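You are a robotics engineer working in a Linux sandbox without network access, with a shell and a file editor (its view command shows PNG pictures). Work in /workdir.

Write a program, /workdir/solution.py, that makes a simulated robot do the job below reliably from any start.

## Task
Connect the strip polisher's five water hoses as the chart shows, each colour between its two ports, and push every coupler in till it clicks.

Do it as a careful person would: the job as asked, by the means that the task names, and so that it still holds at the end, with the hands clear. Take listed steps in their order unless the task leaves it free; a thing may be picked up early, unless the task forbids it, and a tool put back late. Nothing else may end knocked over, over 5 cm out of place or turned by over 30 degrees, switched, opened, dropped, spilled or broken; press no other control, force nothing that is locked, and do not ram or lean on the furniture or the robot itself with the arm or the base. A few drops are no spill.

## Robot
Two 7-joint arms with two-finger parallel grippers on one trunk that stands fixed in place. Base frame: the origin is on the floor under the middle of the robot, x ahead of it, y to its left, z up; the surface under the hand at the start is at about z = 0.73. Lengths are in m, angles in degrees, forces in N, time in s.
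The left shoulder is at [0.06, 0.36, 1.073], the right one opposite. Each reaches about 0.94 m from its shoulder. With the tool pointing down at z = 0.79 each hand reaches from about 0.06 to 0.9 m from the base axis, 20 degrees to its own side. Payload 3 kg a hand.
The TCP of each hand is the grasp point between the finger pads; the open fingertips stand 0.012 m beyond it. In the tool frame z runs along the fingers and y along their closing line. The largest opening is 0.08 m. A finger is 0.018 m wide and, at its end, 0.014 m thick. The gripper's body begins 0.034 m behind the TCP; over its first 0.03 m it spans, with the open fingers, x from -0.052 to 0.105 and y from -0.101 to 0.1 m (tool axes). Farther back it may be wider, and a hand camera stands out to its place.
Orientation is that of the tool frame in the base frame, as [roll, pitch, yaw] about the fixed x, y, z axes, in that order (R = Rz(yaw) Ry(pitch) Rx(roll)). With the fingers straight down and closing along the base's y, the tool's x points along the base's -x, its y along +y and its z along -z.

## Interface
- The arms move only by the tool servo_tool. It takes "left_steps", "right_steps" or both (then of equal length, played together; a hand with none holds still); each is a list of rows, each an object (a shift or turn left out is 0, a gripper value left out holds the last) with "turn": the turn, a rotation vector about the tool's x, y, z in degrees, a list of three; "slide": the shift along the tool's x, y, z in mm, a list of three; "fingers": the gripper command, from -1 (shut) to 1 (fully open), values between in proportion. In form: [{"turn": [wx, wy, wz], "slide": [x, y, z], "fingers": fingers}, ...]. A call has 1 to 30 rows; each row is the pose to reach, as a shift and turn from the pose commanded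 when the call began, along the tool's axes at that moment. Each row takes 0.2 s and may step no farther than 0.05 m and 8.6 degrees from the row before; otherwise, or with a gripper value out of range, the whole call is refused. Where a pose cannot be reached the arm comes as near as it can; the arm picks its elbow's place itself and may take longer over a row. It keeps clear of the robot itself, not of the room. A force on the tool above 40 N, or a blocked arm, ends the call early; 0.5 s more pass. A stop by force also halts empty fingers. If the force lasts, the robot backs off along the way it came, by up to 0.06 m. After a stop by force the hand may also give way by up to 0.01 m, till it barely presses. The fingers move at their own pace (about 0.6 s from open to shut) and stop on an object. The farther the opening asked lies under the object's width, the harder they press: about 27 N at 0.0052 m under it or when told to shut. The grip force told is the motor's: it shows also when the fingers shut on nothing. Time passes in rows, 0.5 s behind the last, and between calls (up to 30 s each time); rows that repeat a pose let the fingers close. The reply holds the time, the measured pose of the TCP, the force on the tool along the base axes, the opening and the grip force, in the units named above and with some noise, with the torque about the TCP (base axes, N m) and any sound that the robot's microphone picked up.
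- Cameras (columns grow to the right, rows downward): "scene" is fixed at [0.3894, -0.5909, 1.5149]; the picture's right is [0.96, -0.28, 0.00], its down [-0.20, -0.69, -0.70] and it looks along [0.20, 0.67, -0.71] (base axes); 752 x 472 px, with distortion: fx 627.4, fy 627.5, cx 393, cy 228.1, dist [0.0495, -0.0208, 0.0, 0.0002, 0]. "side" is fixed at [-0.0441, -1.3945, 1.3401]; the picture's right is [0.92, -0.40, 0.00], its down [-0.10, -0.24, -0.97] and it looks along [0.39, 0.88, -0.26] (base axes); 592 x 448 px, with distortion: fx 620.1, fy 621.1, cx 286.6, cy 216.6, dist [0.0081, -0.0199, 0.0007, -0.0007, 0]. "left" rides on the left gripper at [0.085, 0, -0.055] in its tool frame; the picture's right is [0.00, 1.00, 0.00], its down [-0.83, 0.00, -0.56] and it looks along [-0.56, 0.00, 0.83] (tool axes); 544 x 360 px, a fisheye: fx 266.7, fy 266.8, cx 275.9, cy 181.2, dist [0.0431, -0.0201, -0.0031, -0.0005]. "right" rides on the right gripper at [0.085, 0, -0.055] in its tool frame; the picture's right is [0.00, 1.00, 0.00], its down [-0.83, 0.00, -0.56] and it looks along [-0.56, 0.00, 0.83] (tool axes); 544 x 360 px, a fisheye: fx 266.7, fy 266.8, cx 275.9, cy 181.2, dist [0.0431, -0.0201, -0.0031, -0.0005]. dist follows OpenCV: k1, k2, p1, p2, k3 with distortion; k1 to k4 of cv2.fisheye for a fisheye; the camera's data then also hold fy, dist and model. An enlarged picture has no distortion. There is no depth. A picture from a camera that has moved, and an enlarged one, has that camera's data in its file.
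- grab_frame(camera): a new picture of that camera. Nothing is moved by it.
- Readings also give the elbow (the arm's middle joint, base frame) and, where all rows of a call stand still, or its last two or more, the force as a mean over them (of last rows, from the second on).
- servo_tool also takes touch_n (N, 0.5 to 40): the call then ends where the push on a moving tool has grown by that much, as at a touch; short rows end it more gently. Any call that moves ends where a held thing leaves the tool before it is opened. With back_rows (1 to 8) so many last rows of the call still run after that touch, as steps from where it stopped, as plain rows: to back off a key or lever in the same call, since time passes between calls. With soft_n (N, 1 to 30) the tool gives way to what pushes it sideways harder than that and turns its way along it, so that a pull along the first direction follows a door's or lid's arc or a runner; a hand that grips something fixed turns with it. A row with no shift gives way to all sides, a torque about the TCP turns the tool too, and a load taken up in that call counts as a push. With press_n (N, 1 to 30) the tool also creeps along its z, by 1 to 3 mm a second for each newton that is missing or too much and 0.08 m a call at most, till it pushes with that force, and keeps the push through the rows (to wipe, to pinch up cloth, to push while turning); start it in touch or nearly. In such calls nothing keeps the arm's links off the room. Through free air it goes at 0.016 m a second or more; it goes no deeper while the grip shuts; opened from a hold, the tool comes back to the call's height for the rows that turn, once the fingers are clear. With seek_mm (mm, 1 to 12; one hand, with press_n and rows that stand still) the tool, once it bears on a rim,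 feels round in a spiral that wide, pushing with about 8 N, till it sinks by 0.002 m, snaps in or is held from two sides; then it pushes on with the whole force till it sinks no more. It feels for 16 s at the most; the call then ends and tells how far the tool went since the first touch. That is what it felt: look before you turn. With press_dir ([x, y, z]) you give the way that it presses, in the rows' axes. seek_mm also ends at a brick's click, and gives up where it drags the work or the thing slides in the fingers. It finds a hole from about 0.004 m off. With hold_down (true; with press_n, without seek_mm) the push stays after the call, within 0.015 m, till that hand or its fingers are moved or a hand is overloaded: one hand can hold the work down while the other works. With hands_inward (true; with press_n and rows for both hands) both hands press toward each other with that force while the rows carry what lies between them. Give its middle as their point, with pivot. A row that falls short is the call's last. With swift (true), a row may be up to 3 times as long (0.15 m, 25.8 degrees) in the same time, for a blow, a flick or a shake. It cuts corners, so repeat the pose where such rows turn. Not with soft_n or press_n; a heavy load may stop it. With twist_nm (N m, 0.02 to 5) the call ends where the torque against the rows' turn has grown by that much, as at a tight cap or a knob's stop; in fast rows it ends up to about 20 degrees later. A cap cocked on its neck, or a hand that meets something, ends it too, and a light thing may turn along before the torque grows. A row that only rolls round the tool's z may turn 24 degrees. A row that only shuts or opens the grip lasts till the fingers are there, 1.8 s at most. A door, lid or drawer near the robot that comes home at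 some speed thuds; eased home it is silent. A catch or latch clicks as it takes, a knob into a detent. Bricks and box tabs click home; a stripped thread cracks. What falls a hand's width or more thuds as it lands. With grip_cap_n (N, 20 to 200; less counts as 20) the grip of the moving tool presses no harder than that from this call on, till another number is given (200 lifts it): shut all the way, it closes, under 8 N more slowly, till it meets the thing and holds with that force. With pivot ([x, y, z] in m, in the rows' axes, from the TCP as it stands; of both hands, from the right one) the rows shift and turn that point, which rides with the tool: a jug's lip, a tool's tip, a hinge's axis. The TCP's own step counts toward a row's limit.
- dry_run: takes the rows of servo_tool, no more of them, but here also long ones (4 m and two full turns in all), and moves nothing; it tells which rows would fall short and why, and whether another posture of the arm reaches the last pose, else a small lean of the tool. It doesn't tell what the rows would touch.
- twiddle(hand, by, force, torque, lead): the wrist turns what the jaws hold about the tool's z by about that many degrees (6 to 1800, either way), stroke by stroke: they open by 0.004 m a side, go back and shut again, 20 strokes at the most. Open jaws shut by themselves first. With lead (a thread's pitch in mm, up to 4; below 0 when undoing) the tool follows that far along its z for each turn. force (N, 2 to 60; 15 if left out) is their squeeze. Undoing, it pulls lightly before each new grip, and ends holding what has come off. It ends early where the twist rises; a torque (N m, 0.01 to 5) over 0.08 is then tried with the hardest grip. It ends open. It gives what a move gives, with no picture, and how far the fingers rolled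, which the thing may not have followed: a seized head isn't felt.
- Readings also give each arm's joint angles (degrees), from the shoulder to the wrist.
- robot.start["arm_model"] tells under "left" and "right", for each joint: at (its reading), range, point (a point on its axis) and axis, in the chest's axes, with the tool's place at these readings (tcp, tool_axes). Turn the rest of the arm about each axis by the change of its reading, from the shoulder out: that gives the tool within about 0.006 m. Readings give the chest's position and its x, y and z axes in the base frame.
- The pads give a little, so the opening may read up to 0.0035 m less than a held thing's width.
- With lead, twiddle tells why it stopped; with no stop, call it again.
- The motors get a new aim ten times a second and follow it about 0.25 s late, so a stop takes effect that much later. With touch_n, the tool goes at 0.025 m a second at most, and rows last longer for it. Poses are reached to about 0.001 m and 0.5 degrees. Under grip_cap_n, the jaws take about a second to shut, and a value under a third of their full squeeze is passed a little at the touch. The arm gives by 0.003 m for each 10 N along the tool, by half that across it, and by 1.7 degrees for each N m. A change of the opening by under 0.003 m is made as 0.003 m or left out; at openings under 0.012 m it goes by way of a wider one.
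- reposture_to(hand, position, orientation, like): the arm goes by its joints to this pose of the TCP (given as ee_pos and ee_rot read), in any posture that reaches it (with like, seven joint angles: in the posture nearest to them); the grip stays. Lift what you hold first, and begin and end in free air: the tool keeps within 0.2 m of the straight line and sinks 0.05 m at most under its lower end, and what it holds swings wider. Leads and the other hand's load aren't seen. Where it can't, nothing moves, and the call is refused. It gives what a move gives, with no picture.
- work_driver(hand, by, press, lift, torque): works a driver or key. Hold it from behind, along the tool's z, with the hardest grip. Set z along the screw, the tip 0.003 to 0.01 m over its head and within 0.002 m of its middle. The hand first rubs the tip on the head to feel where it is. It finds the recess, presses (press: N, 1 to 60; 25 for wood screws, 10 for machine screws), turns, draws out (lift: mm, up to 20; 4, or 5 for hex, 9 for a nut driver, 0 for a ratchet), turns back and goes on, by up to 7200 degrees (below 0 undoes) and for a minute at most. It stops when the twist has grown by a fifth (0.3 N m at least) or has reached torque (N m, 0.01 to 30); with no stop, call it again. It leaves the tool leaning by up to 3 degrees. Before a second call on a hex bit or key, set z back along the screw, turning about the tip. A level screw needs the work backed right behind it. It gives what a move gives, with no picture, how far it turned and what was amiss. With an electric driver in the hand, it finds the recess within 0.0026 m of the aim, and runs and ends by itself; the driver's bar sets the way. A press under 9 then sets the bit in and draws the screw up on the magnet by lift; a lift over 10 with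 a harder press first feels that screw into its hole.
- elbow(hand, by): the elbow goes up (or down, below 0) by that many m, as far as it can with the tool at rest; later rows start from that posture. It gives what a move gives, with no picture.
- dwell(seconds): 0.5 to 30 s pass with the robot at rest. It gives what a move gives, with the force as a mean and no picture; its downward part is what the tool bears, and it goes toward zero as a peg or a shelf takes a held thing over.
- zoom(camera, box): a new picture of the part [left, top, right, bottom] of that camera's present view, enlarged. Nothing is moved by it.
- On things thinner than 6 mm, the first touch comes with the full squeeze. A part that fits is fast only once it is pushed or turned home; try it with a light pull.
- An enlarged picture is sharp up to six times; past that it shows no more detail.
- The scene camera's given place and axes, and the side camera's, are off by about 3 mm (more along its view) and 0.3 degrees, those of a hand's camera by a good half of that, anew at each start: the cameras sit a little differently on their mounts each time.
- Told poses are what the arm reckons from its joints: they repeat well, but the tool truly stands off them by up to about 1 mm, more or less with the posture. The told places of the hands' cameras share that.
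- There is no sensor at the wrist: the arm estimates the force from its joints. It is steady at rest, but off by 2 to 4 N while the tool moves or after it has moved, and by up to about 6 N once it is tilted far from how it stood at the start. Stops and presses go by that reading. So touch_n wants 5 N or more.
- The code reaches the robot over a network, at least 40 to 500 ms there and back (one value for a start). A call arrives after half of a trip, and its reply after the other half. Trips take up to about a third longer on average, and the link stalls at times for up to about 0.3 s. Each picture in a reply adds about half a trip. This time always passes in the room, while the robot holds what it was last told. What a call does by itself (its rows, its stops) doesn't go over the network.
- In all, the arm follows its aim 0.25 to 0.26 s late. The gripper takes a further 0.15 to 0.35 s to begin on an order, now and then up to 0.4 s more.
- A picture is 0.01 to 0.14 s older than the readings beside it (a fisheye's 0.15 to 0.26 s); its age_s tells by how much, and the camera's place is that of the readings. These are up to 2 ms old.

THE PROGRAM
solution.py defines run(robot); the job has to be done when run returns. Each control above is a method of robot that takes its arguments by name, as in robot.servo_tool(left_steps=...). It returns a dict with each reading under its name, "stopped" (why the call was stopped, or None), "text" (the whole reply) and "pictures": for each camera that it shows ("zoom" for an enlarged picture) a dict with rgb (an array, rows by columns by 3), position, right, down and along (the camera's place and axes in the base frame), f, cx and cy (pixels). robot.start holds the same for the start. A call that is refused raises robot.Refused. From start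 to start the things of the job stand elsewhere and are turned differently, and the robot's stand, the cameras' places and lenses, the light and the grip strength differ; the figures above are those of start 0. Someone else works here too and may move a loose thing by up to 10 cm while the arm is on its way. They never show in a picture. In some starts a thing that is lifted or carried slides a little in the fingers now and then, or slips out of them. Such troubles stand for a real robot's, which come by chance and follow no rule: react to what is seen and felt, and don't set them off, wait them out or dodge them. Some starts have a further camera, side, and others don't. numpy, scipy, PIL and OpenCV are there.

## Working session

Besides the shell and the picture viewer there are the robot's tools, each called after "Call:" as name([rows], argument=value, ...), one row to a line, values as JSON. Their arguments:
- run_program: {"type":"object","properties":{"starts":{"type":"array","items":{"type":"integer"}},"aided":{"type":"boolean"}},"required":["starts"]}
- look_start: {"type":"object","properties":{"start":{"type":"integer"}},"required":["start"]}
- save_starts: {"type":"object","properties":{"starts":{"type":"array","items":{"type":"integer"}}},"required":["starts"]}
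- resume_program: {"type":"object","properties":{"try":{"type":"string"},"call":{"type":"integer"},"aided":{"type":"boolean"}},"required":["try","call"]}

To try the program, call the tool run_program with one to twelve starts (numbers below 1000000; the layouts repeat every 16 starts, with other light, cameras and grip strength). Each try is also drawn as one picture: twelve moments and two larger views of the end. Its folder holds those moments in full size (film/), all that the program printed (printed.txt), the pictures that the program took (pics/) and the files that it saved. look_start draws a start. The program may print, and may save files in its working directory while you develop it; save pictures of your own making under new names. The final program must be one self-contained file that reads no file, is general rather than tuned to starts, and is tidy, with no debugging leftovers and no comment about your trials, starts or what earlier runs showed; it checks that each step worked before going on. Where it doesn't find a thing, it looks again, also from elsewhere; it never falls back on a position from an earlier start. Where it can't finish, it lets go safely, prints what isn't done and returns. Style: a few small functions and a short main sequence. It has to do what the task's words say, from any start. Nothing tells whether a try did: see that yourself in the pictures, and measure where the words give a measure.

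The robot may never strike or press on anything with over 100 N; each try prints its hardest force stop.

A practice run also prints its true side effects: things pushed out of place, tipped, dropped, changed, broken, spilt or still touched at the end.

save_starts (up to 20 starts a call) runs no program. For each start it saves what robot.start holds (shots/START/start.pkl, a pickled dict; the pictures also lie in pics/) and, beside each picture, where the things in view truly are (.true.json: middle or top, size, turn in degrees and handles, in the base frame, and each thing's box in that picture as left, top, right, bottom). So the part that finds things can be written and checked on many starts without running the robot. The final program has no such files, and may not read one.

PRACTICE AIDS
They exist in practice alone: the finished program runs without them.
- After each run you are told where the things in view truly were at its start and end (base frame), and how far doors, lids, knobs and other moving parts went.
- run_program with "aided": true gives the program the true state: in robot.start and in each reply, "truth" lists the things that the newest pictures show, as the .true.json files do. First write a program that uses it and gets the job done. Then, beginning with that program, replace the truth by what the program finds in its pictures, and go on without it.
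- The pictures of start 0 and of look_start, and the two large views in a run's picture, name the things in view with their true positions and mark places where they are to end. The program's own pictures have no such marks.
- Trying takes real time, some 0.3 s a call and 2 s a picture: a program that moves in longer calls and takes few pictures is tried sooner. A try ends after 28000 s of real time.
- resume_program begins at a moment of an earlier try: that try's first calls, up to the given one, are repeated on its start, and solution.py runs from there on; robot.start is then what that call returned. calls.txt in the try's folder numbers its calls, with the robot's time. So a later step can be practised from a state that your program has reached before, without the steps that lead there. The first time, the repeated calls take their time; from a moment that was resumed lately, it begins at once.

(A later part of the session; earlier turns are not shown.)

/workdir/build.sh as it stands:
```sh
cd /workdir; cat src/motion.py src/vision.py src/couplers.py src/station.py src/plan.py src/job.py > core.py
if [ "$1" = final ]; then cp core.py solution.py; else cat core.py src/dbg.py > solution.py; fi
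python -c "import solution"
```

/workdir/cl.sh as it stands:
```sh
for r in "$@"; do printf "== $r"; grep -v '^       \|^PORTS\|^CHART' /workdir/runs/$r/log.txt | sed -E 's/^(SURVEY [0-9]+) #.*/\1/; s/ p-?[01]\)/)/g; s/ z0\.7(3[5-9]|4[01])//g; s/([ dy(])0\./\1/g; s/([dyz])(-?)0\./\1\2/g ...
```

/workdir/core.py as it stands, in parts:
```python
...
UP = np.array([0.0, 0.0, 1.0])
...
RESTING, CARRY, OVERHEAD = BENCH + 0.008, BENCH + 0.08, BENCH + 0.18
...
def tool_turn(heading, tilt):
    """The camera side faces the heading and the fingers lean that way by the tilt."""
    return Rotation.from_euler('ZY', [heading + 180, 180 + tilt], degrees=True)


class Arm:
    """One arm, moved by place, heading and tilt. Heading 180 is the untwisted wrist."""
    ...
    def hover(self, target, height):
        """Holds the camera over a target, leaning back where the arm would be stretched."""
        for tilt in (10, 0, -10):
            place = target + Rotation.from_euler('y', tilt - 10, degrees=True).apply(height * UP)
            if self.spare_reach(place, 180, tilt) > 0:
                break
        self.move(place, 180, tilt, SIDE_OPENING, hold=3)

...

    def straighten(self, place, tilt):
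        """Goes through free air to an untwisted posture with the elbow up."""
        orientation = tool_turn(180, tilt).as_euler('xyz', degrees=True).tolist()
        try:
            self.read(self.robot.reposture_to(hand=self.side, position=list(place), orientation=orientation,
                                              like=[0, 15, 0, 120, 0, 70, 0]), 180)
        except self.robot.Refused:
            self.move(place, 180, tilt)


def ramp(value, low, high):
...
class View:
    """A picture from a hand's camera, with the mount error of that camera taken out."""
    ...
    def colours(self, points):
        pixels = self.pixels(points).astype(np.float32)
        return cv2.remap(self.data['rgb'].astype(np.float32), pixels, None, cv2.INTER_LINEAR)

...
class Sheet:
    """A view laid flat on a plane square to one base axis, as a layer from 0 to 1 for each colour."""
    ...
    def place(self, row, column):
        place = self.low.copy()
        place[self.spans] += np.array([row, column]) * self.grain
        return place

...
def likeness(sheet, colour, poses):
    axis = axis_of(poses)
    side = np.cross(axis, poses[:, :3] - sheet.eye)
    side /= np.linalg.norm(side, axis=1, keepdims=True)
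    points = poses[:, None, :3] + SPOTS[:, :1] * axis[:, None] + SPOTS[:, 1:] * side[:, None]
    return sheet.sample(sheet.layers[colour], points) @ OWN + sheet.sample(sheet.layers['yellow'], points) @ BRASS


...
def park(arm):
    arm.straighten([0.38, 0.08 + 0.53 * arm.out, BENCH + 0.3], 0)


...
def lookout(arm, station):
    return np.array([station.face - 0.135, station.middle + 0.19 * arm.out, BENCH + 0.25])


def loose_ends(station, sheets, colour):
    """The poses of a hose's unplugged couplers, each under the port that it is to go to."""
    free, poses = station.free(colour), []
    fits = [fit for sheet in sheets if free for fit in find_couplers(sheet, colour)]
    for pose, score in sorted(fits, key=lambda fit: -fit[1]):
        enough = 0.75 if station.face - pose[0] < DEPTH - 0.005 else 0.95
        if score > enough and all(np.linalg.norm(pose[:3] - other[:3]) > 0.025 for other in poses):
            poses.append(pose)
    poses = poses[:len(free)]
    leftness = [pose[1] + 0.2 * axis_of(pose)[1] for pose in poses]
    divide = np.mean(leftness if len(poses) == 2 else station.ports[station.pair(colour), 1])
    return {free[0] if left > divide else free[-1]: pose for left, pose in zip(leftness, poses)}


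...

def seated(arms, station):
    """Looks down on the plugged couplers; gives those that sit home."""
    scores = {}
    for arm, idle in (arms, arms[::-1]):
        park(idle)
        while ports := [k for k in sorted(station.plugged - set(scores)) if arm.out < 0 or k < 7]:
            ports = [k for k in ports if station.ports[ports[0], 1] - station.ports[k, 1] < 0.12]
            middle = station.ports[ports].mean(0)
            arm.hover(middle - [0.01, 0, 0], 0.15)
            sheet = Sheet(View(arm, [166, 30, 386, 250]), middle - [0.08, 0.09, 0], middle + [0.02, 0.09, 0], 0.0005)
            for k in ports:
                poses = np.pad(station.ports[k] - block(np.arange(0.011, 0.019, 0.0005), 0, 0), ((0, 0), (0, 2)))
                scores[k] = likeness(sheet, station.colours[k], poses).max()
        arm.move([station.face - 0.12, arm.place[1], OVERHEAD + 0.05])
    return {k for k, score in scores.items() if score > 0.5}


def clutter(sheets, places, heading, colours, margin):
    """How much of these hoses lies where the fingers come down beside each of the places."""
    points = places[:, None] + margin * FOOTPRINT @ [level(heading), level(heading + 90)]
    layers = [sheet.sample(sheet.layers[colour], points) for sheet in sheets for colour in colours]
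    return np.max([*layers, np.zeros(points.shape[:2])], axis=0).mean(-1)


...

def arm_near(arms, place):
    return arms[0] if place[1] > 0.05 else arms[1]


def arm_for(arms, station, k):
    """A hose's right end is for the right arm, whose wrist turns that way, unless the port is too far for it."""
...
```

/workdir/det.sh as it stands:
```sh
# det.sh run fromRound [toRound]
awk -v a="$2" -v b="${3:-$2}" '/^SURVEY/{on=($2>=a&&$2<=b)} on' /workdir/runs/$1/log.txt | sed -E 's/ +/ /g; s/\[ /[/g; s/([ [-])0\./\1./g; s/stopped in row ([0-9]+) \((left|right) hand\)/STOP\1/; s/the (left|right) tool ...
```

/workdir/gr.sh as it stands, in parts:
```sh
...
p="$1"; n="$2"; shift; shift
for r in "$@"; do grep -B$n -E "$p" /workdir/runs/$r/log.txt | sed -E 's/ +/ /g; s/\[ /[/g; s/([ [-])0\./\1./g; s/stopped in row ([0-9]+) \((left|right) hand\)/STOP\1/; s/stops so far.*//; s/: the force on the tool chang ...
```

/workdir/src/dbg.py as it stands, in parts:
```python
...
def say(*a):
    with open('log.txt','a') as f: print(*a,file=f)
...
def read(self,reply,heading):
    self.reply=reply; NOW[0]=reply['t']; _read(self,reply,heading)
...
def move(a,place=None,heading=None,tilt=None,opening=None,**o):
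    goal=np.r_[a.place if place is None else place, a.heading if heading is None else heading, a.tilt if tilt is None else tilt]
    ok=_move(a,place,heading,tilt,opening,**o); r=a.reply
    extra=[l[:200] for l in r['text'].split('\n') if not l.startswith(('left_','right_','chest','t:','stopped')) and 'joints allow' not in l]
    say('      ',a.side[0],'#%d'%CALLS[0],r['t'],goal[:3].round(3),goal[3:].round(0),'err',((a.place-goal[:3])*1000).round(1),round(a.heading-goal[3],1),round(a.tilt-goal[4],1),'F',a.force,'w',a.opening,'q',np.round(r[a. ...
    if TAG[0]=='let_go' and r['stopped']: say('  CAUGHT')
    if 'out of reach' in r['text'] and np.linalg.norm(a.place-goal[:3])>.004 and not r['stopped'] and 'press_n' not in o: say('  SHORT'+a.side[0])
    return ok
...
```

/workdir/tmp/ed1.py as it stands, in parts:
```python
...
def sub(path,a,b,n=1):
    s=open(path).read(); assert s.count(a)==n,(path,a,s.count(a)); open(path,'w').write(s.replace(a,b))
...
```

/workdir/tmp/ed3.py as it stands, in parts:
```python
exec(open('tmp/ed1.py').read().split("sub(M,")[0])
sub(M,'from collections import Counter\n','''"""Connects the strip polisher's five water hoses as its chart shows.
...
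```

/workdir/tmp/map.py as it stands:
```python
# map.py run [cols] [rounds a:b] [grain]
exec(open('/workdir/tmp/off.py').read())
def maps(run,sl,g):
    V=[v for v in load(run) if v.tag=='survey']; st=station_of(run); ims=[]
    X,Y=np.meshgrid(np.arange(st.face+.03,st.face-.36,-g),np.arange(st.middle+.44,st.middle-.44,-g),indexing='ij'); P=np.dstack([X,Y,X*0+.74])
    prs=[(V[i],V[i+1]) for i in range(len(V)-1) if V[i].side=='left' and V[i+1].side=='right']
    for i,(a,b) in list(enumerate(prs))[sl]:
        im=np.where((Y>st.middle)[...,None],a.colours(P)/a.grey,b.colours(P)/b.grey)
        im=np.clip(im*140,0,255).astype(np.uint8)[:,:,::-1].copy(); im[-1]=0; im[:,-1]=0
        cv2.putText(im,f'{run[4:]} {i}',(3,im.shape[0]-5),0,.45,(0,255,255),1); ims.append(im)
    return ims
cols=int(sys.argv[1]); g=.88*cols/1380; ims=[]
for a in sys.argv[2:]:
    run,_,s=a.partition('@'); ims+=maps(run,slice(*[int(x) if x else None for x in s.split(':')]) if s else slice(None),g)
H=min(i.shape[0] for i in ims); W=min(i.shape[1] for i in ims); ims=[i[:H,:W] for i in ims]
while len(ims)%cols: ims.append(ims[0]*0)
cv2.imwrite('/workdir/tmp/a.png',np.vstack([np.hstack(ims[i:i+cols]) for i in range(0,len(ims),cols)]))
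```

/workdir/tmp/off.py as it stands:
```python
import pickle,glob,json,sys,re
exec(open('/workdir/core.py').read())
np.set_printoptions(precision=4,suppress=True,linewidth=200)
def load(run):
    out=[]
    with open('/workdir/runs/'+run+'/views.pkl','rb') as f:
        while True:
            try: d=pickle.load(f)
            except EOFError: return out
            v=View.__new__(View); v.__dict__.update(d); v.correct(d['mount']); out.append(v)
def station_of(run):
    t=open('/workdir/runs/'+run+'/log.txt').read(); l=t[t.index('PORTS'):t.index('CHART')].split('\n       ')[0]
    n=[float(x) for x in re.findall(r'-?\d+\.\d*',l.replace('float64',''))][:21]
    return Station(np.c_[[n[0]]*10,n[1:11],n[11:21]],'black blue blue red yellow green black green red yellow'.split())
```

Call:
run_program(starts=[33,34,37,44,41,36])

```text
start 33: the program ran to its end; ended at 1089 s after 501 calls; force stops 0; side effects: none; picture: runs/022_start33/film.png
truly, at the start (base frame, m): blue hose middle [0.659, 0.238, 0.734]; blue coupler middle [0.664, 0.395, 0.738], turned -5.0 degrees; blue coupler middle [0.653, 0.08, 0.738], turned -4.0 degrees; yellow hose middle [0.672, 0.151, 0.734]; yellow coupler middle [0.7, 0.422, 0.738], turned -13.0 degrees; yellow coupler middle [0.643, -0.12, 0.738], turned -12.0 degrees; red hose middle [0.588, 0.086, 0.734]; red coupler middle [0.6, 0.338, 0.738], turned -7.0 degrees; red coupler middle [0.577, -0.166, 0.738], turned -3.0 degrees; black hose middle [0.609, 0.172, 0.736]; black coupler middle [0.65, 0.45, 0.738], turned -3.0 degrees; black coupler middle [0.546, -0.104, 0.738], turned 170.0 degrees; green hose middle [0.537, -0.037, 0.734]; green coupler middle [0.553, 0.145, 0.738], turned -6.0 degrees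; green coupler middle [0.522, -0.218, 0.738], turned -8.0 degrees
truly, at the end (base frame, m): blue hose middle [0.632, 0.342, 0.775]; blue coupler middle [0.716, 0.386, 0.782], turned -10.0 degrees; blue coupler middle [0.716, 0.296, 0.782], turned 9.0 degrees; yellow hose middle [0.611, 0.021, 0.758]; yellow coupler middle [0.716, 0.208, 0.782], turned -90.0 degrees; yellow coupler middle [0.716, -0.165, 0.782], turned -91.0 degrees; red hose middle [0.617, 0.089, 0.757]; red coupler middle [0.716, 0.252, 0.782], turned -82.0 degrees; red coupler middle [0.716, -0.079, 0.782], turned -147.0 degrees; black hose middle [0.614, 0.253, 0.756]; black coupler middle [0.716, 0.454, 0.782], turned 91.0 degrees; black coupler middle [0.716, 0.068, 0.772], turned 90.0 degrees; green hose middle [0.623, 0.084, 0.771]; green coupler middle [0.716, 0.164, 0.782], turned -88.0 degrees; green coupler middle [0.716, 0.005, 0.782], turned -164.0 degrees; slotted rail middle [0.483, 0.72, 0.742], turned -89.0 degrees
END 1088.8 10

start 34: the program ran to its end; ended at 1066 s after 477 calls; force stops 0; side effects: none; picture: runs/022_start34/film.png
truly, at the start (base frame, m): blue hose middle [0.657, 0.201, 0.734]; blue coupler middle [0.657, 0.358, 0.738], turned -7.0 degrees; blue coupler middle [0.656, 0.043, 0.738], turned -6.0 degrees; yellow hose middle [0.676, 0.067, 0.734]; yellow coupler middle [0.694, 0.338, 0.738], turned -8.0 degrees; yellow coupler middle [0.654, -0.204, 0.738], turned -12.0 degrees; red hose middle [0.548, 0.035, 0.736]; red coupler middle [0.588, 0.283, 0.738], turned -3.0 degrees; red coupler middle [0.489, -0.21, 0.738], turned -9.0 degrees; black hose middle [0.608, 0.169, 0.734]; black coupler middle [0.569, 0.448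, 0.738], turned 8.0 degrees; black coupler middle [0.619, -0.113, 0.738], turned -3.0 degrees; green hose middle [0.542, 0.028, 0.734]; green coupler middle [0.5, 0.205, 0.738], turned 8.0 degrees; green coupler middle [0.593, -0.147, 0.738], turned 15.0 degrees
truly, at the end (base frame, m): blue hose middle [0.632, 0.343, 0.775]; blue coupler middle [0.716, 0.387, 0.782], turned -84.0 degrees; blue coupler middle [0.716, 0.296, 0.782], turned -87.0 degrees; yellow hose middle [0.615, 0.023, 0.753]; yellow coupler middle [0.716, 0.208, 0.782], turned 49.0 degrees; yellow coupler middle [0.716, -0.164, 0.782], turned -143.0 degrees; red hose middle [0.616, 0.086, 0.759]; red coupler middle [0.716, 0.252, 0.782], turned 53.0 degrees; red coupler middle [0.716, -0.079, 0.782], turned 124.0 degrees; black hose middle [0.61, 0.264, 0.757]; black coupler middle [0.716, 0.454, 0.782], turned 91.0 degrees; black coupler middle [0.716, 0.069, 0.772], turned 90.0 degrees; green hose middle [0.623, 0.085, 0.771]; green coupler middle [0.716, 0.164, 0.782], turned -89.0 degrees; green coupler middle [0.716, 0.006, 0.782], turned -145.0 degrees; slotted rail middle [0.483, 0.72, 0.742], turned -89.0 degrees
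END 1066.0 10

start 37: the program ran to its end; ended at 1312 s after 596 calls; force stops 0; side effects: none; picture: runs/022_start37/film.png
truly, at the start (base frame, m): blue hose middle [0.653, 0.276, 0.734]; blue coupler middle [0.652, 0.433, 0.738], turned -7.0 degrees; blue coupler middle [0.653, 0.118, 0.738], turned -6.0 degrees; yellow hose middle [0.571, 0.209, 0.734]; yellow coupler middle [0.563, 0.481, 0.738], turned -5.0 degrees; yellow coupler middle [0.576, -0.063, 0.738], turned -4.0 degrees; red hose middle [0.529, 0.235, 0.734]; red coupler middle [0.52, 0.487, 0.738], turned -1.0 degrees; red coupler middle [0.537, -0.018, 0.738], turned 0.0 degrees; black hose middle [0.468, 0.177, 0.734]; black coupler middle [0.435, 0.457, 0.738], turned -1.0 degrees; black coupler middle [0.503, -0.104, 0.738], turned 5.0 degrees; green hose middle [0.464, 0.163, 0.737]; green coupler middle [0.544, 0.326, 0.739], turned -129.0 degrees; green coupler middle [0.42, -0.012, 0.738], turned 2.0 degrees
truly, at the end (base frame, m): blue hose middle [0.581, 0.441, 0.775]; blue coupler middle [0.666, 0.486, 0.782], turned -90.0 degrees; blue coupler middle [0.666, 0.396, 0.782], turned -91.0 degrees; yellow hose middle [0.565, 0.122, 0.753]; yellow coupler middle [0.666, 0.307, 0.782], turned 11.0 degrees; yellow coupler middle [0.666, -0.065, 0.782], turned -154.0 degrees; red hose middle [0.566, 0.188, 0.762]; red coupler middle [0.666, 0.352, 0.782], turned -88.0 degrees; red coupler middle [0.666, 0.02, 0.782], turned -150.0 degrees; black hose middle [0.557, 0.358, 0.762]; black coupler middle [0.666, 0.554, 0.782], turned 142.0 degrees; black coupler middle [0.666, 0.168, 0.772], turned -55.0 degrees; green hose middle [0.575, 0.18, 0.764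]; green coupler middle [0.666, 0.264, 0.782], turned 78.0 degrees; green coupler middle [0.666, 0.105, 0.782], turned 147.0 degrees; slotted rail middle [0.433, 0.82, 0.742], turned -89.0 degrees
END 1311.5 10

start 44: the program ran to its end; ended at 2073 s after 1024 calls; force stops 0; side effects: none; picture: runs/022_start44/film.png
truly, at the start (base frame, m): blue hose middle [0.684, 0.259, 0.734]; blue coupler middle [0.67, 0.416, 0.738], turned -2.0 degrees; blue coupler middle [0.697, 0.102, 0.738], turned -1.0 degrees; yellow hose middle [0.643, 0.16, 0.734]; yellow coupler middle [0.63, 0.432, 0.738], turned 2.0 degrees; yellow coupler middle [0.64, -0.112, 0.738], turned -3.0 degrees; red hose middle [0.587, 0.079, 0.734]; red coupler middle [0.594, 0.332, 0.738], turned -3.0 degrees; red coupler middle [0.578, -0.173, 0.738], turned -3.0 degrees; black hose middle [0.615, 0.228, 0.735]; black coupler middle [0.582, 0.507, 0.738], turned 3.0 degrees; black coupler middle [0.694, -0.037, 0.739], turned -60.0 degrees; green hose middle [0.486, 0.167, 0.734]; green coupler middle [0.475, 0.349, 0.738], turned -1.0 degrees; green coupler middle [0.5, -0.015, 0.738], turned -2.0 degrees
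truly, at the end (base frame, m): blue hose middle [0.632, 0.394, 0.773]; blue coupler middle [0.716, 0.437, 0.782], turned -59.0 degrees; blue coupler middle [0.716, 0.346, 0.781], turned -98.0 degrees; yellow hose middle [0.613, 0.072, 0.76]; yellow coupler middle [0.716, 0.258, 0.782], turned -74.0 degrees; yellow coupler middle [0.716, -0.114, 0.782], turned 132.0 degrees; red hose middle [0.614, 0.139, 0.767]; red coupler middle [0.716, 0.302, 0.782], turned -38.0 degrees; red coupler middle [0.716, -0.029, 0.782], turned -144.0 degrees; black hose middle [0.562, 0.365, 0.749]; black coupler middle [0.716, 0.504, 0.782], turned 91.0 degrees; black coupler middle [0.646, 0.164, 0.74], turned 78.0 degrees; green hose middle [0.626, 0.132, 0.756]; green coupler middle [0.714, 0.214, 0.781], turned 20.0 degrees; green coupler middle [0.716, 0.055, 0.782], turned -170.0 degrees; slotted rail middle [0.483, 0.77, 0.742], turned -89.0 degrees
Not done: the blue hose is not plugged into port 2, counted from the left.
Not done: the blue hose is not plugged into port 3, counted from the left.
Not done: the green hose is not plugged into port 6, counted from the left.
Not done: the black hose is not plugged into port 7, counted from the left.
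END 2073.3 6

start 41: the program ran to its end; ended at 961 s after 453 calls; force stops 0; side effects: none; picture: runs/022_start41/film.png
truly, at the start (base frame, m): blue hose middle [0.679, 0.161, 0.738]; blue coupler middle [0.714, 0.315, 0.738], turned 169.0 degrees; blue coupler middle [0.647, 0.007, 0.738], turned -15.0 degrees; yellow hose middle [0.667, 0.121, 0.734]; yellow coupler middle [0.692, 0.391, 0.738], turned -14.0 degrees; yellow coupler middle [0.645, -0.149, 0.738], turned -12.0 degrees; red hose middle [0.591, 0.07, 0.734]; red coupler middle [0.582, 0.322, 0.738], turned -1.0 degrees; red coupler middle [0.597, -0.183, 0.738], turned 0.0 degrees; black hose middle [0.505, 0.111, 0.734]; black coupler middle [0.478, 0.392, 0.738], turned 0.0 degrees; black coupler middle [0.532, -0.17, 0.738], turned 1.0 degrees; green hose middle [0.481, 0.074, 0.734]; green coupler middle [0.469, 0.256, 0.738], turned -1.0 degrees; green coupler middle [0.495, -0.108, 0.738], turned -2.0 degrees
truly, at the end (base frame, m): blue hose middle [0.632, 0.343, 0.775]; blue coupler middle [0.716, 0.387, 0.782], turned 89.0 degrees; blue coupler middle [0.716, 0.296, 0.782], turned 91.0 degrees; yellow hose middle [0.615, 0.022, 0.754]; yellow coupler middle [0.716, 0.208, 0.782], turned -83.0 degrees; yellow coupler middle [0.717, -0.165, 0.782], turned 121.0 degrees; red hose middle [0.616, 0.085, 0.76]; red coupler middle [0.716, 0.252, 0.782], turned -71.0 degrees; red coupler middle [0.716, -0.08, 0.782], turned 157.0 degrees; black hose middle [0.607, 0.259, 0.76]; black coupler middle [0.716, 0.454, 0.782], turned 11.0 degrees; black coupler middle [0.716, 0.069, 0.772], turned -62.0 degrees; green hose middle [0.625, 0.083, 0.765]; green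 coupler middle [0.716, 0.164, 0.782], turned -89.0 degrees; green coupler middle [0.716, 0.005, 0.782], turned 120.0 degrees; slotted rail middle [0.483, 0.72, 0.742], turned -89.0 degrees
END 960.8 10

start 36: the program ran to its end; ended at 991 s after 482 calls; force stops 0; side effects: none; picture: runs/022_start36/film.png
truly, at the start (base frame, m): blue hose middle [0.627, 0.218, 0.734]; blue coupler middle [0.639, 0.375, 0.738], turned -6.0 degrees; blue coupler middle [0.619, 0.06, 0.738], turned -3.0 degrees; yellow hose middle [0.595, 0.128, 0.734]; yellow coupler middle [0.599, 0.4, 0.738], turned -6.0 degrees; yellow coupler middle [0.588, -0.145, 0.738], turned -4.0 degrees; red hose middle [0.485, 0.065, 0.734]; red coupler middle [0.537, 0.312, 0.738], turned -6.0 degrees; red coupler middle [0.435, -0.182, 0.738], turned 0.0 degrees; black hose middle [0.519, 0.062, 0.737]; black coupler middle [0.478, 0.341, 0.738], turned -167.0 degrees; black coupler middle [0.552, -0.219, 0.738], turned 6.0 degrees; green hose middle [0.443, 0.0, 0.736]; green coupler middle [0.416, 0.18, 0.738], turned -175.0 degrees; green coupler middle [0.509, -0.168, 0.738], turned 27.0 degrees
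truly, at the end (base frame, m): blue hose middle [0.582, 0.343, 0.771]; blue coupler middle [0.666, 0.387, 0.782], turned -71.0 degrees; blue coupler middle [0.666, 0.296, 0.782], turned -100.0 degrees; yellow hose middle [0.564, 0.023, 0.754]; yellow coupler middle [0.666, 0.208, 0.782], turned -81.0 degrees; yellow coupler middle [0.666, -0.165, 0.782], turned -176.0 degrees; red hose middle [0.569, 0.099, 0.761]; red coupler middle [0.666, 0.252, 0.782], turned -62.0 degrees; red coupler middle [0.666, -0.079, 0.782], turned 140.0 degrees; black hose middle [0.564, 0.244, 0.765]; black coupler middle [0.666, 0.454, 0.782], turned -89.0 degrees; black coupler middle [0.666, 0.068, 0.772], turned -88.0 degrees; green hose middle [0.58, 0.084, 0.767]; green coupler middle [0.666, 0.164, 0.782], turned -98.0 degrees; green coupler middle [0.666, 0.005, 0.782], turned -34.0 degrees; slotted rail middle [0.433, 0.72, 0.742], turned -89.0 degrees
END 991.2 10
```

```bash
cd /workdir && sh cl.sh 022_start44 | awk 'NF>1' | cut -c1-150; python tmp/map.py 4 022_start44@0:32:2
```

```text
== 022_start44
0 ASIDE blk d034 y-036 h297 r-50 Hd053 y000 h160 k40 D 162,-85
1 red d150 y-171 h268 S6 OK1
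2 yel d088 y-109 h270 r-13 E D 36,-32
3 yel d124 y-142 h269 S7 OK1
4 ASIDE red d130 y380 h79 COV86 E D 70,-48
5 ASIDE blk d179 y356 h76 COV44 E D 1,120
6 ASIDE yel d096 y332 h72 r4 E D 20,-32
7 blue d057 y414 h95 r-50 E D 75,24
8 blue d129 y437 h101 S7 OK2
9 blue d155 y209 z745 h269 p-2 S4 OK1
10 yel d116 y299 h67 S6 OK1
11 red d204 y325 h81 S13 OK1
12 grn d266 y-012 h260 S8 OK1
13 grn d289 y252 h125 S9 OK1
14 blk d218 y-078 h274 S8 OK1
15 blk d177 y588 h89 S8 OK1 REFUSED reposture_to it found no way there; nothing moved SHORTl SHORTl SHORTl SHORTl SHORTl SEAT out [1, 2, 3, 4, 5, 6]
16 yel NONE atd074 y269 h36 s0.71 
17 yel d017 y258 z780 h183 p21 r-58 Hd057 y232 h180 no Dfail 143,-60
18 yel d016 y258 z780 h1 S4 SNAG d024 y258 z786 POP, POP 1048.3 SNAG d110 y258 z783 yel NONE atd016 y258 z780 h1 s0.78 HAUL yel Hd077 y236 h200 no Dfa
19 red d120 y384 h74 COV128 E no Dfail 88,-32
20 red d113 y378 h69 COV246 Hd159 y204 h240 k20 D 76,-80
21 red d142 y278 h46 COV91 S no red d138 y280 h43 COV95 Hd197 y230 h220 D 3,-5
22 yel d150 y245 h56 COV151 Hd171 y210 h230 D 24,-15
23 red d145 y278 h38 COV117 Hd225 y088 h120 D 10,-25
24 yel d180 y227 h55 S6 OK1
26 HAUL grn Hd079 y216 h180 k20 no Dfail 34,-46
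28 red d202 y285 h54 S8 OK1
30 HAUL blk Hd063 y138 h160 no Dfail 157,114
32 HAUL grn Hd085 y186 h180 no Dfail 14,-31
33 HAUL blk Hd083 y142 h150 no Dfail 137,110
37 HAUL blk Hd101 y134 h130 no Dfail 119,104
40 HAUL grn Hd067 y194 h180 no Dfail 30,-40
41 HAUL blk Hd097 y156 h140 no Dfail 123,109
45 HAUL blk Hd149 y252 h110 no Dfail 35,64
49 HAUL blk Hd157 y270 h100 SNAG d162 y279 z753 SNAG d166 y285 z806 Dfail 20,53
53 HAUL blk Hd109 y172 h140 no Dfail 111,107
57 HAUL blk Hd161 y290 h90 SNAG d164 y303 z755 POP 1978.6 D 8,42 SEAT out []
59 ASIDE blk d034 y127 h328 r-8 Hd175 y278 h120 D 45,45 END 2073.3 [0, 3, 4, 7, 8, 9]
```

View /workdir/tmp/a.png

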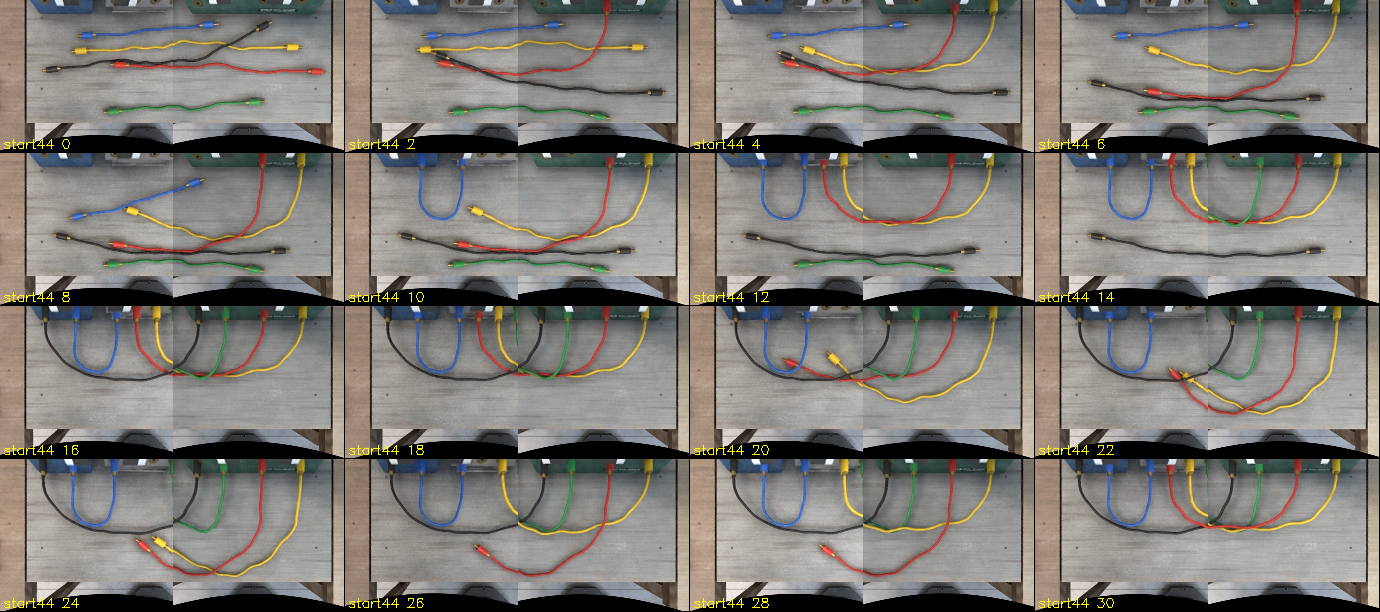

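```bash
cd /workdir && sh det.sh 022_start44 15 15 500| sed -E 's/ #[0-9]+ [0-9.]+//; s/F \[[^]]*\]//; s/left hand out of reach, approached as far as the arm can//' | cut -c1-210 | tail -24 | head -17; grep -c REFUSED runs/02[0-2]*/log.txt | grep -v ':0'; grep -n 'reposture' runs/022_start44/calls.txt | sed -n '28,40p' | cut -c1-150
```

```text
 l [.698 .505 .788] [-. 35.] err [8.3 .1 1.1] -.4 -1.8  w .0155 q [-25 50 4 89 -139 -15 -61] seek_mm press_n STOP1: it sank and bears again, or is held from two sides; the comm went: [.0065, .0004, .0009] heard
 l [.706 .505 .789] [-. 33.] err [.3 -.1 .1] .1 .1  w .0155 q [-25 49 4 89 -139 -14 -61] 
 PUSH True -22 n1
 l [.706 .505 .789] [-. 33.] err [-.1 .1 -.6] -.3 .1  w .0263 q [-25 49 4 89 -139 -14 -61] 
 l [.692 .505 .84 ] [-1. 33.] err [1. -.1 .3] .0 .0  w .0263 q [-23 42 1 94 -139 -17 -60] touch_n 
 l [.693 .505 .91 ] [-1. 33.] err [-.2 .5 -.5] .1 -.1  w .0699 q [-14 36 -8 93 -140 -26 -53] touch_n 
 l [.558 .505 .93 ] [-1. 33.] err [.1 -.3 . ] .0 .1  w .0699 q [-49 15 20 127 -130 -15 -78] 
 REFUSED reposture_to it found no way there; nothing moved
 l [.593 .384 .98 ] [180. 15.] err [-25.2 84.5 -33.3] -125.8 12.7  w .0699 q [45 34 -60 110 -164 -33 36] : row 8 (row 8: joint 5, 6 at its end (1 is at the shoulder); short by .006 m and 8.0 degrees)
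 SHORTl
 l [.718 .47 .931] [180. 10.] err [-150.1 -1.4 16. ] -125.1 17.9  w .0241 q [45 34 -61 110 -164 -33 37] : row 1 (row 1: joint 5, 6 at its end (1 is at the shoulder); short by .009 m and 7.0 degrees)
 SHORTl
 l [.718 .302 .931] [180. 10.] err [-149.4 164.7 16.8] -124.1 18.2  w .0241 q [46 34 -62 110 -163 -32 38] : row 1 (row 1: joint 5, 6 at its end (1 is at the shoulder); short by .013 m and 7.0 degrees)
 SHORTl
 l [.718 .166 .926] [180. 10.] err [-149.8 299.6 21.8] -123.7 18.2  w .0241 q [46 34 -62 110 -163 -33 39] : row 1 (row 1: joint 5, 6 at its end (1 is at the shoulder); short by .02 m and 7.0 degrees)
 SHORTl
 l [.608 .466 .96 ] [56. 28.] err [-36.2 .3 -10.5] .0 .0  w .0241 q [46 35 -62 109 -163 -33 38] : row 1 (row 1: joint 5, 6 at its end (1 is at the shoulder); short by .018 m and 1.0 degrees)
runs/022_start44/log.txt:1
332:332 708.7 s reposture_to
354:354 758.3 s reposture_to
359:359 768.2 s reposture_to
381:381 819.0 s reposture_to
386:386 829.7 s reposture_to
408:408 882.6 s reposture_to
413:413 892.3 s reposture_to
436:436 941.0 s reposture_to
444:444 950.5 s reposture_to
454:454 970.8 s reposture_to
460:460 979.7 s reposture_to
465:465 991.6 s reposture_to
477:477 1013.8 s reposture_to
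```

```bash
cd /workdir && sed -n '405,414p' runs/022_start44/calls.txt | cut -c1-100; grep -n -B1 REFUSED runs/022_start44/log.txt | cut -c1-80; cat > tmp/ed4.py <<'E'
exec(open('tmp/ed1.py').read().split("sub(M,")[0])
P='src/plan.py'
s=open(M).read(); a=s.index('    def straighten')
s=s[:a]+'''    def straighten(self, place, tilt):
        """Goes through free air to an untwisted posture with the elbow up; where no way is found, from elsewhere."""
        orientation = tool_turn(180, tilt).as_euler('xyz', degrees=True).tolist()
        for _ in range(6):
            try:
                return self.read(self.robot.reposture_to(hand=self.side, position=list(place), orientation=orientation,
                                                         like=[0, 15, 0, 120, 0, 70, 0]), 180)
            except self.robot.Refused:
                self.move(0.7 * self.place + 0.3 * np.array(place) + 0.02 * UP, 0.85 * self.heading + 0.15 * 180)
'''
open(M,'w').write(s)
s=open(P).read(); a=s.index('def seated'); b=s.index('def clutter')
s=s[:a]+'''def sits_home(arm, station, k):
    """Looks down on port k, if need be from several sides; tells whether its coupler sits in it."""
    port = station.ports[k]
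    poses = np.array([[port[0] - out, *port[1:], 0, 0] for out in np.arange(0.011, 0.019, 0.0005)])
    for aside in (0, 0.04, -0.04):
        arm.hover(port + [-0.01, aside, 0], 0.15)
        sheet = Sheet(View(arm, [176, 45, 376, 245]), port - [0.08, 0.05, 0], port + [0.02, 0.05, 0], 0.0005)
        if likeness(sheet, station.colours[k], poses).max() > 0.5:
            return True
    return False


def seated(arms, station):
    """The plugged ports whose couplers are seen to sit home."""
    home = set()
    for arm, idle in (arms, arms[::-1]):
        park(idle)
        arm.straighten(lookout(arm, station), 15)
        ports = [k for k in sorted(station.plugged) if arm is arm_near(arms, station.ports[k])]
        home |= {k for k in ports if sits_home(arm, station, k)}
        arm.move([station.face - 0.12, arm.place[1], OVERHEAD + 0.05])
    return home


'''+s[b:]
s=s.replace('''def loose_ends(''','''def arm_near(arms, place):
    return arms[0] if place[1] > 0.05 else arms[1]


def loose_ends(''')
open(P,'w').write(s)
sub(J,'''def arm_near(arms, place):
    return arms[0] if place[1] > 0.05 else arms[1]


''','')
E
python tmp/ed4.py && sh build.sh && cp solution.py tmp/sol_full.py && cat core.py src/dbg.py > solution.py && cat >> solution.py <<'E'

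def _run(robot):
    a=Arm(robot,'left'); a.read(robot.start,0); say(a.place,a.heading,a.tilt)
    a.straighten([.593,.384,.98],15); say(a.place,a.heading,a.tilt,a.reply['left_joint angles']); print(open('log.txt').read()[:1500])
E
```

```text
405 873.7 s servo_tool
406 877.5 s servo_tool
407 879.1 s servo_tool
408 882.6 s reposture_to
409 886.4 s servo_tool
410 886.6 s grab_frame
411 888.1 s servo_tool
412 888.3 s grab_frame
413 892.3 s reposture_to
414 895.0 s servo_tool
397-       l #434 937.5 [0.558 0.505 0.93 ] [-1. 33.] err [ 0.1 -0.3  0. ] 0.0 0
398:  REFUSED reposture_to it found no way there; nothing moved
```

Call:
resume_program(try="022_start44", call=434)

```text
start 44: the program ran to its end; ended at 942 s after 1 calls; force stops 0; side effects: none; picture: runs/023_start44/film.png
truly, at the start (base frame, m): blue hose middle [0.684, 0.259, 0.734]; blue coupler middle [0.67, 0.416, 0.738], turned -2.0 degrees; blue coupler middle [0.697, 0.102, 0.738], turned -1.0 degrees; yellow hose middle [0.643, 0.16, 0.734]; yellow coupler middle [0.63, 0.432, 0.738], turned 2.0 degrees; yellow coupler middle [0.64, -0.112, 0.738], turned -3.0 degrees; red hose middle [0.587, 0.079, 0.734]; red coupler middle [0.594, 0.332, 0.738], turned -3.0 degrees; red coupler middle [0.578, -0.173, 0.738], turned -3.0 degrees; black hose middle [0.615, 0.228, 0.735]; black coupler middle [0.582, 0.507, 0.738], turned 3.0 degrees; black coupler middle [0.694, -0.037, 0.739], turned -60.0 degrees; green hose middle [0.486, 0.167, 0.734]; green coupler middle [0.475, 0.349, 0.738], turned -1.0 degrees; green coupler middle [0.5, -0.015, 0.738], turned -2.0 degrees
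truly, at the end (base frame, m): blue hose middle [0.632, 0.393, 0.773]; blue coupler middle [0.716, 0.437, 0.782], turned -68.0 degrees; blue coupler middle [0.716, 0.346, 0.782], turned -96.0 degrees; yellow hose middle [0.614, 0.072, 0.756]; yellow coupler middle [0.716, 0.258, 0.782], turned 88.0 degrees; yellow coupler middle [0.717, -0.115, 0.782], turned 125.0 degrees; red hose middle [0.615, 0.136, 0.762]; red coupler middle [0.716, 0.302, 0.782], turned 55.0 degrees; red coupler middle [0.716, -0.029, 0.782], turned -135.0 degrees; black hose middle [0.608, 0.312, 0.763]; black coupler middle [0.716, 0.504, 0.782], turned 91.0 degrees; black coupler middle [0.716, 0.119, 0.772], turned 89.0 degrees; green hose middle [0.624, 0.133, 0.767]; green coupler middle [0.716, 0.214, 0.782], turned -93.0 degrees; green coupler middle [0.716, 0.055, 0.782], turned -95.0 degrees
[0.5582 0.505  0.9298] -0.5449518870340455 33.40006805681316
[0.5928 0.3836 0.9797] 180.1510893455499 14.800166794035546 [-4.3, 11.6, 1.9, 115.2, -0.8, 68.1, -1.7]

END 941.5 None
```

```bash
cd /workdir && sh build.sh && sh cl.sh 022_start33 022_start34 022_start37 022_start41 022_start36 | grep -E '==|SNAG|POP|THUD|False|FORCE|HAUL|SHORT|LOST|NONE|END|CAUGHT| no|fail' | sed 's/SEAT out .*END/END/; s/\[0, 1, 2.*//' | cut -c1-160
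```

```text
== 022_start33
1 red d151 y-162 h265 COV99 S8 OK1 THUD 145.4
17 blk d127 y505 h73 S10 OK1 END 1088.8 
== 022_start34
7 ASIDE yel d028 y284 h73 r-65 E SHORTl D 124,-36
16 blk d105 y545 h83 r6 S11 OK2 END 1066.0 
== 022_start37
10 yel d211 y372 h79 p-3 COV115 S no yel d211 y372 h80 p-3 COV117 E D -63,-20
14 red d224 y383 h95 COV82 S no red d224 y383 h95 COV79 E D 16,-12
20 blk d274 y599 h97 S10 OK1 END 1311.5 
== 022_start41
13 HAUL grn Hd269 y031 h170 D -114,133
16 blk d268 y502 h95 S10 OK1 END 960.8 
== 022_start36
16 blk d137 y477 h100 S9 OK1 END 991.2 
```

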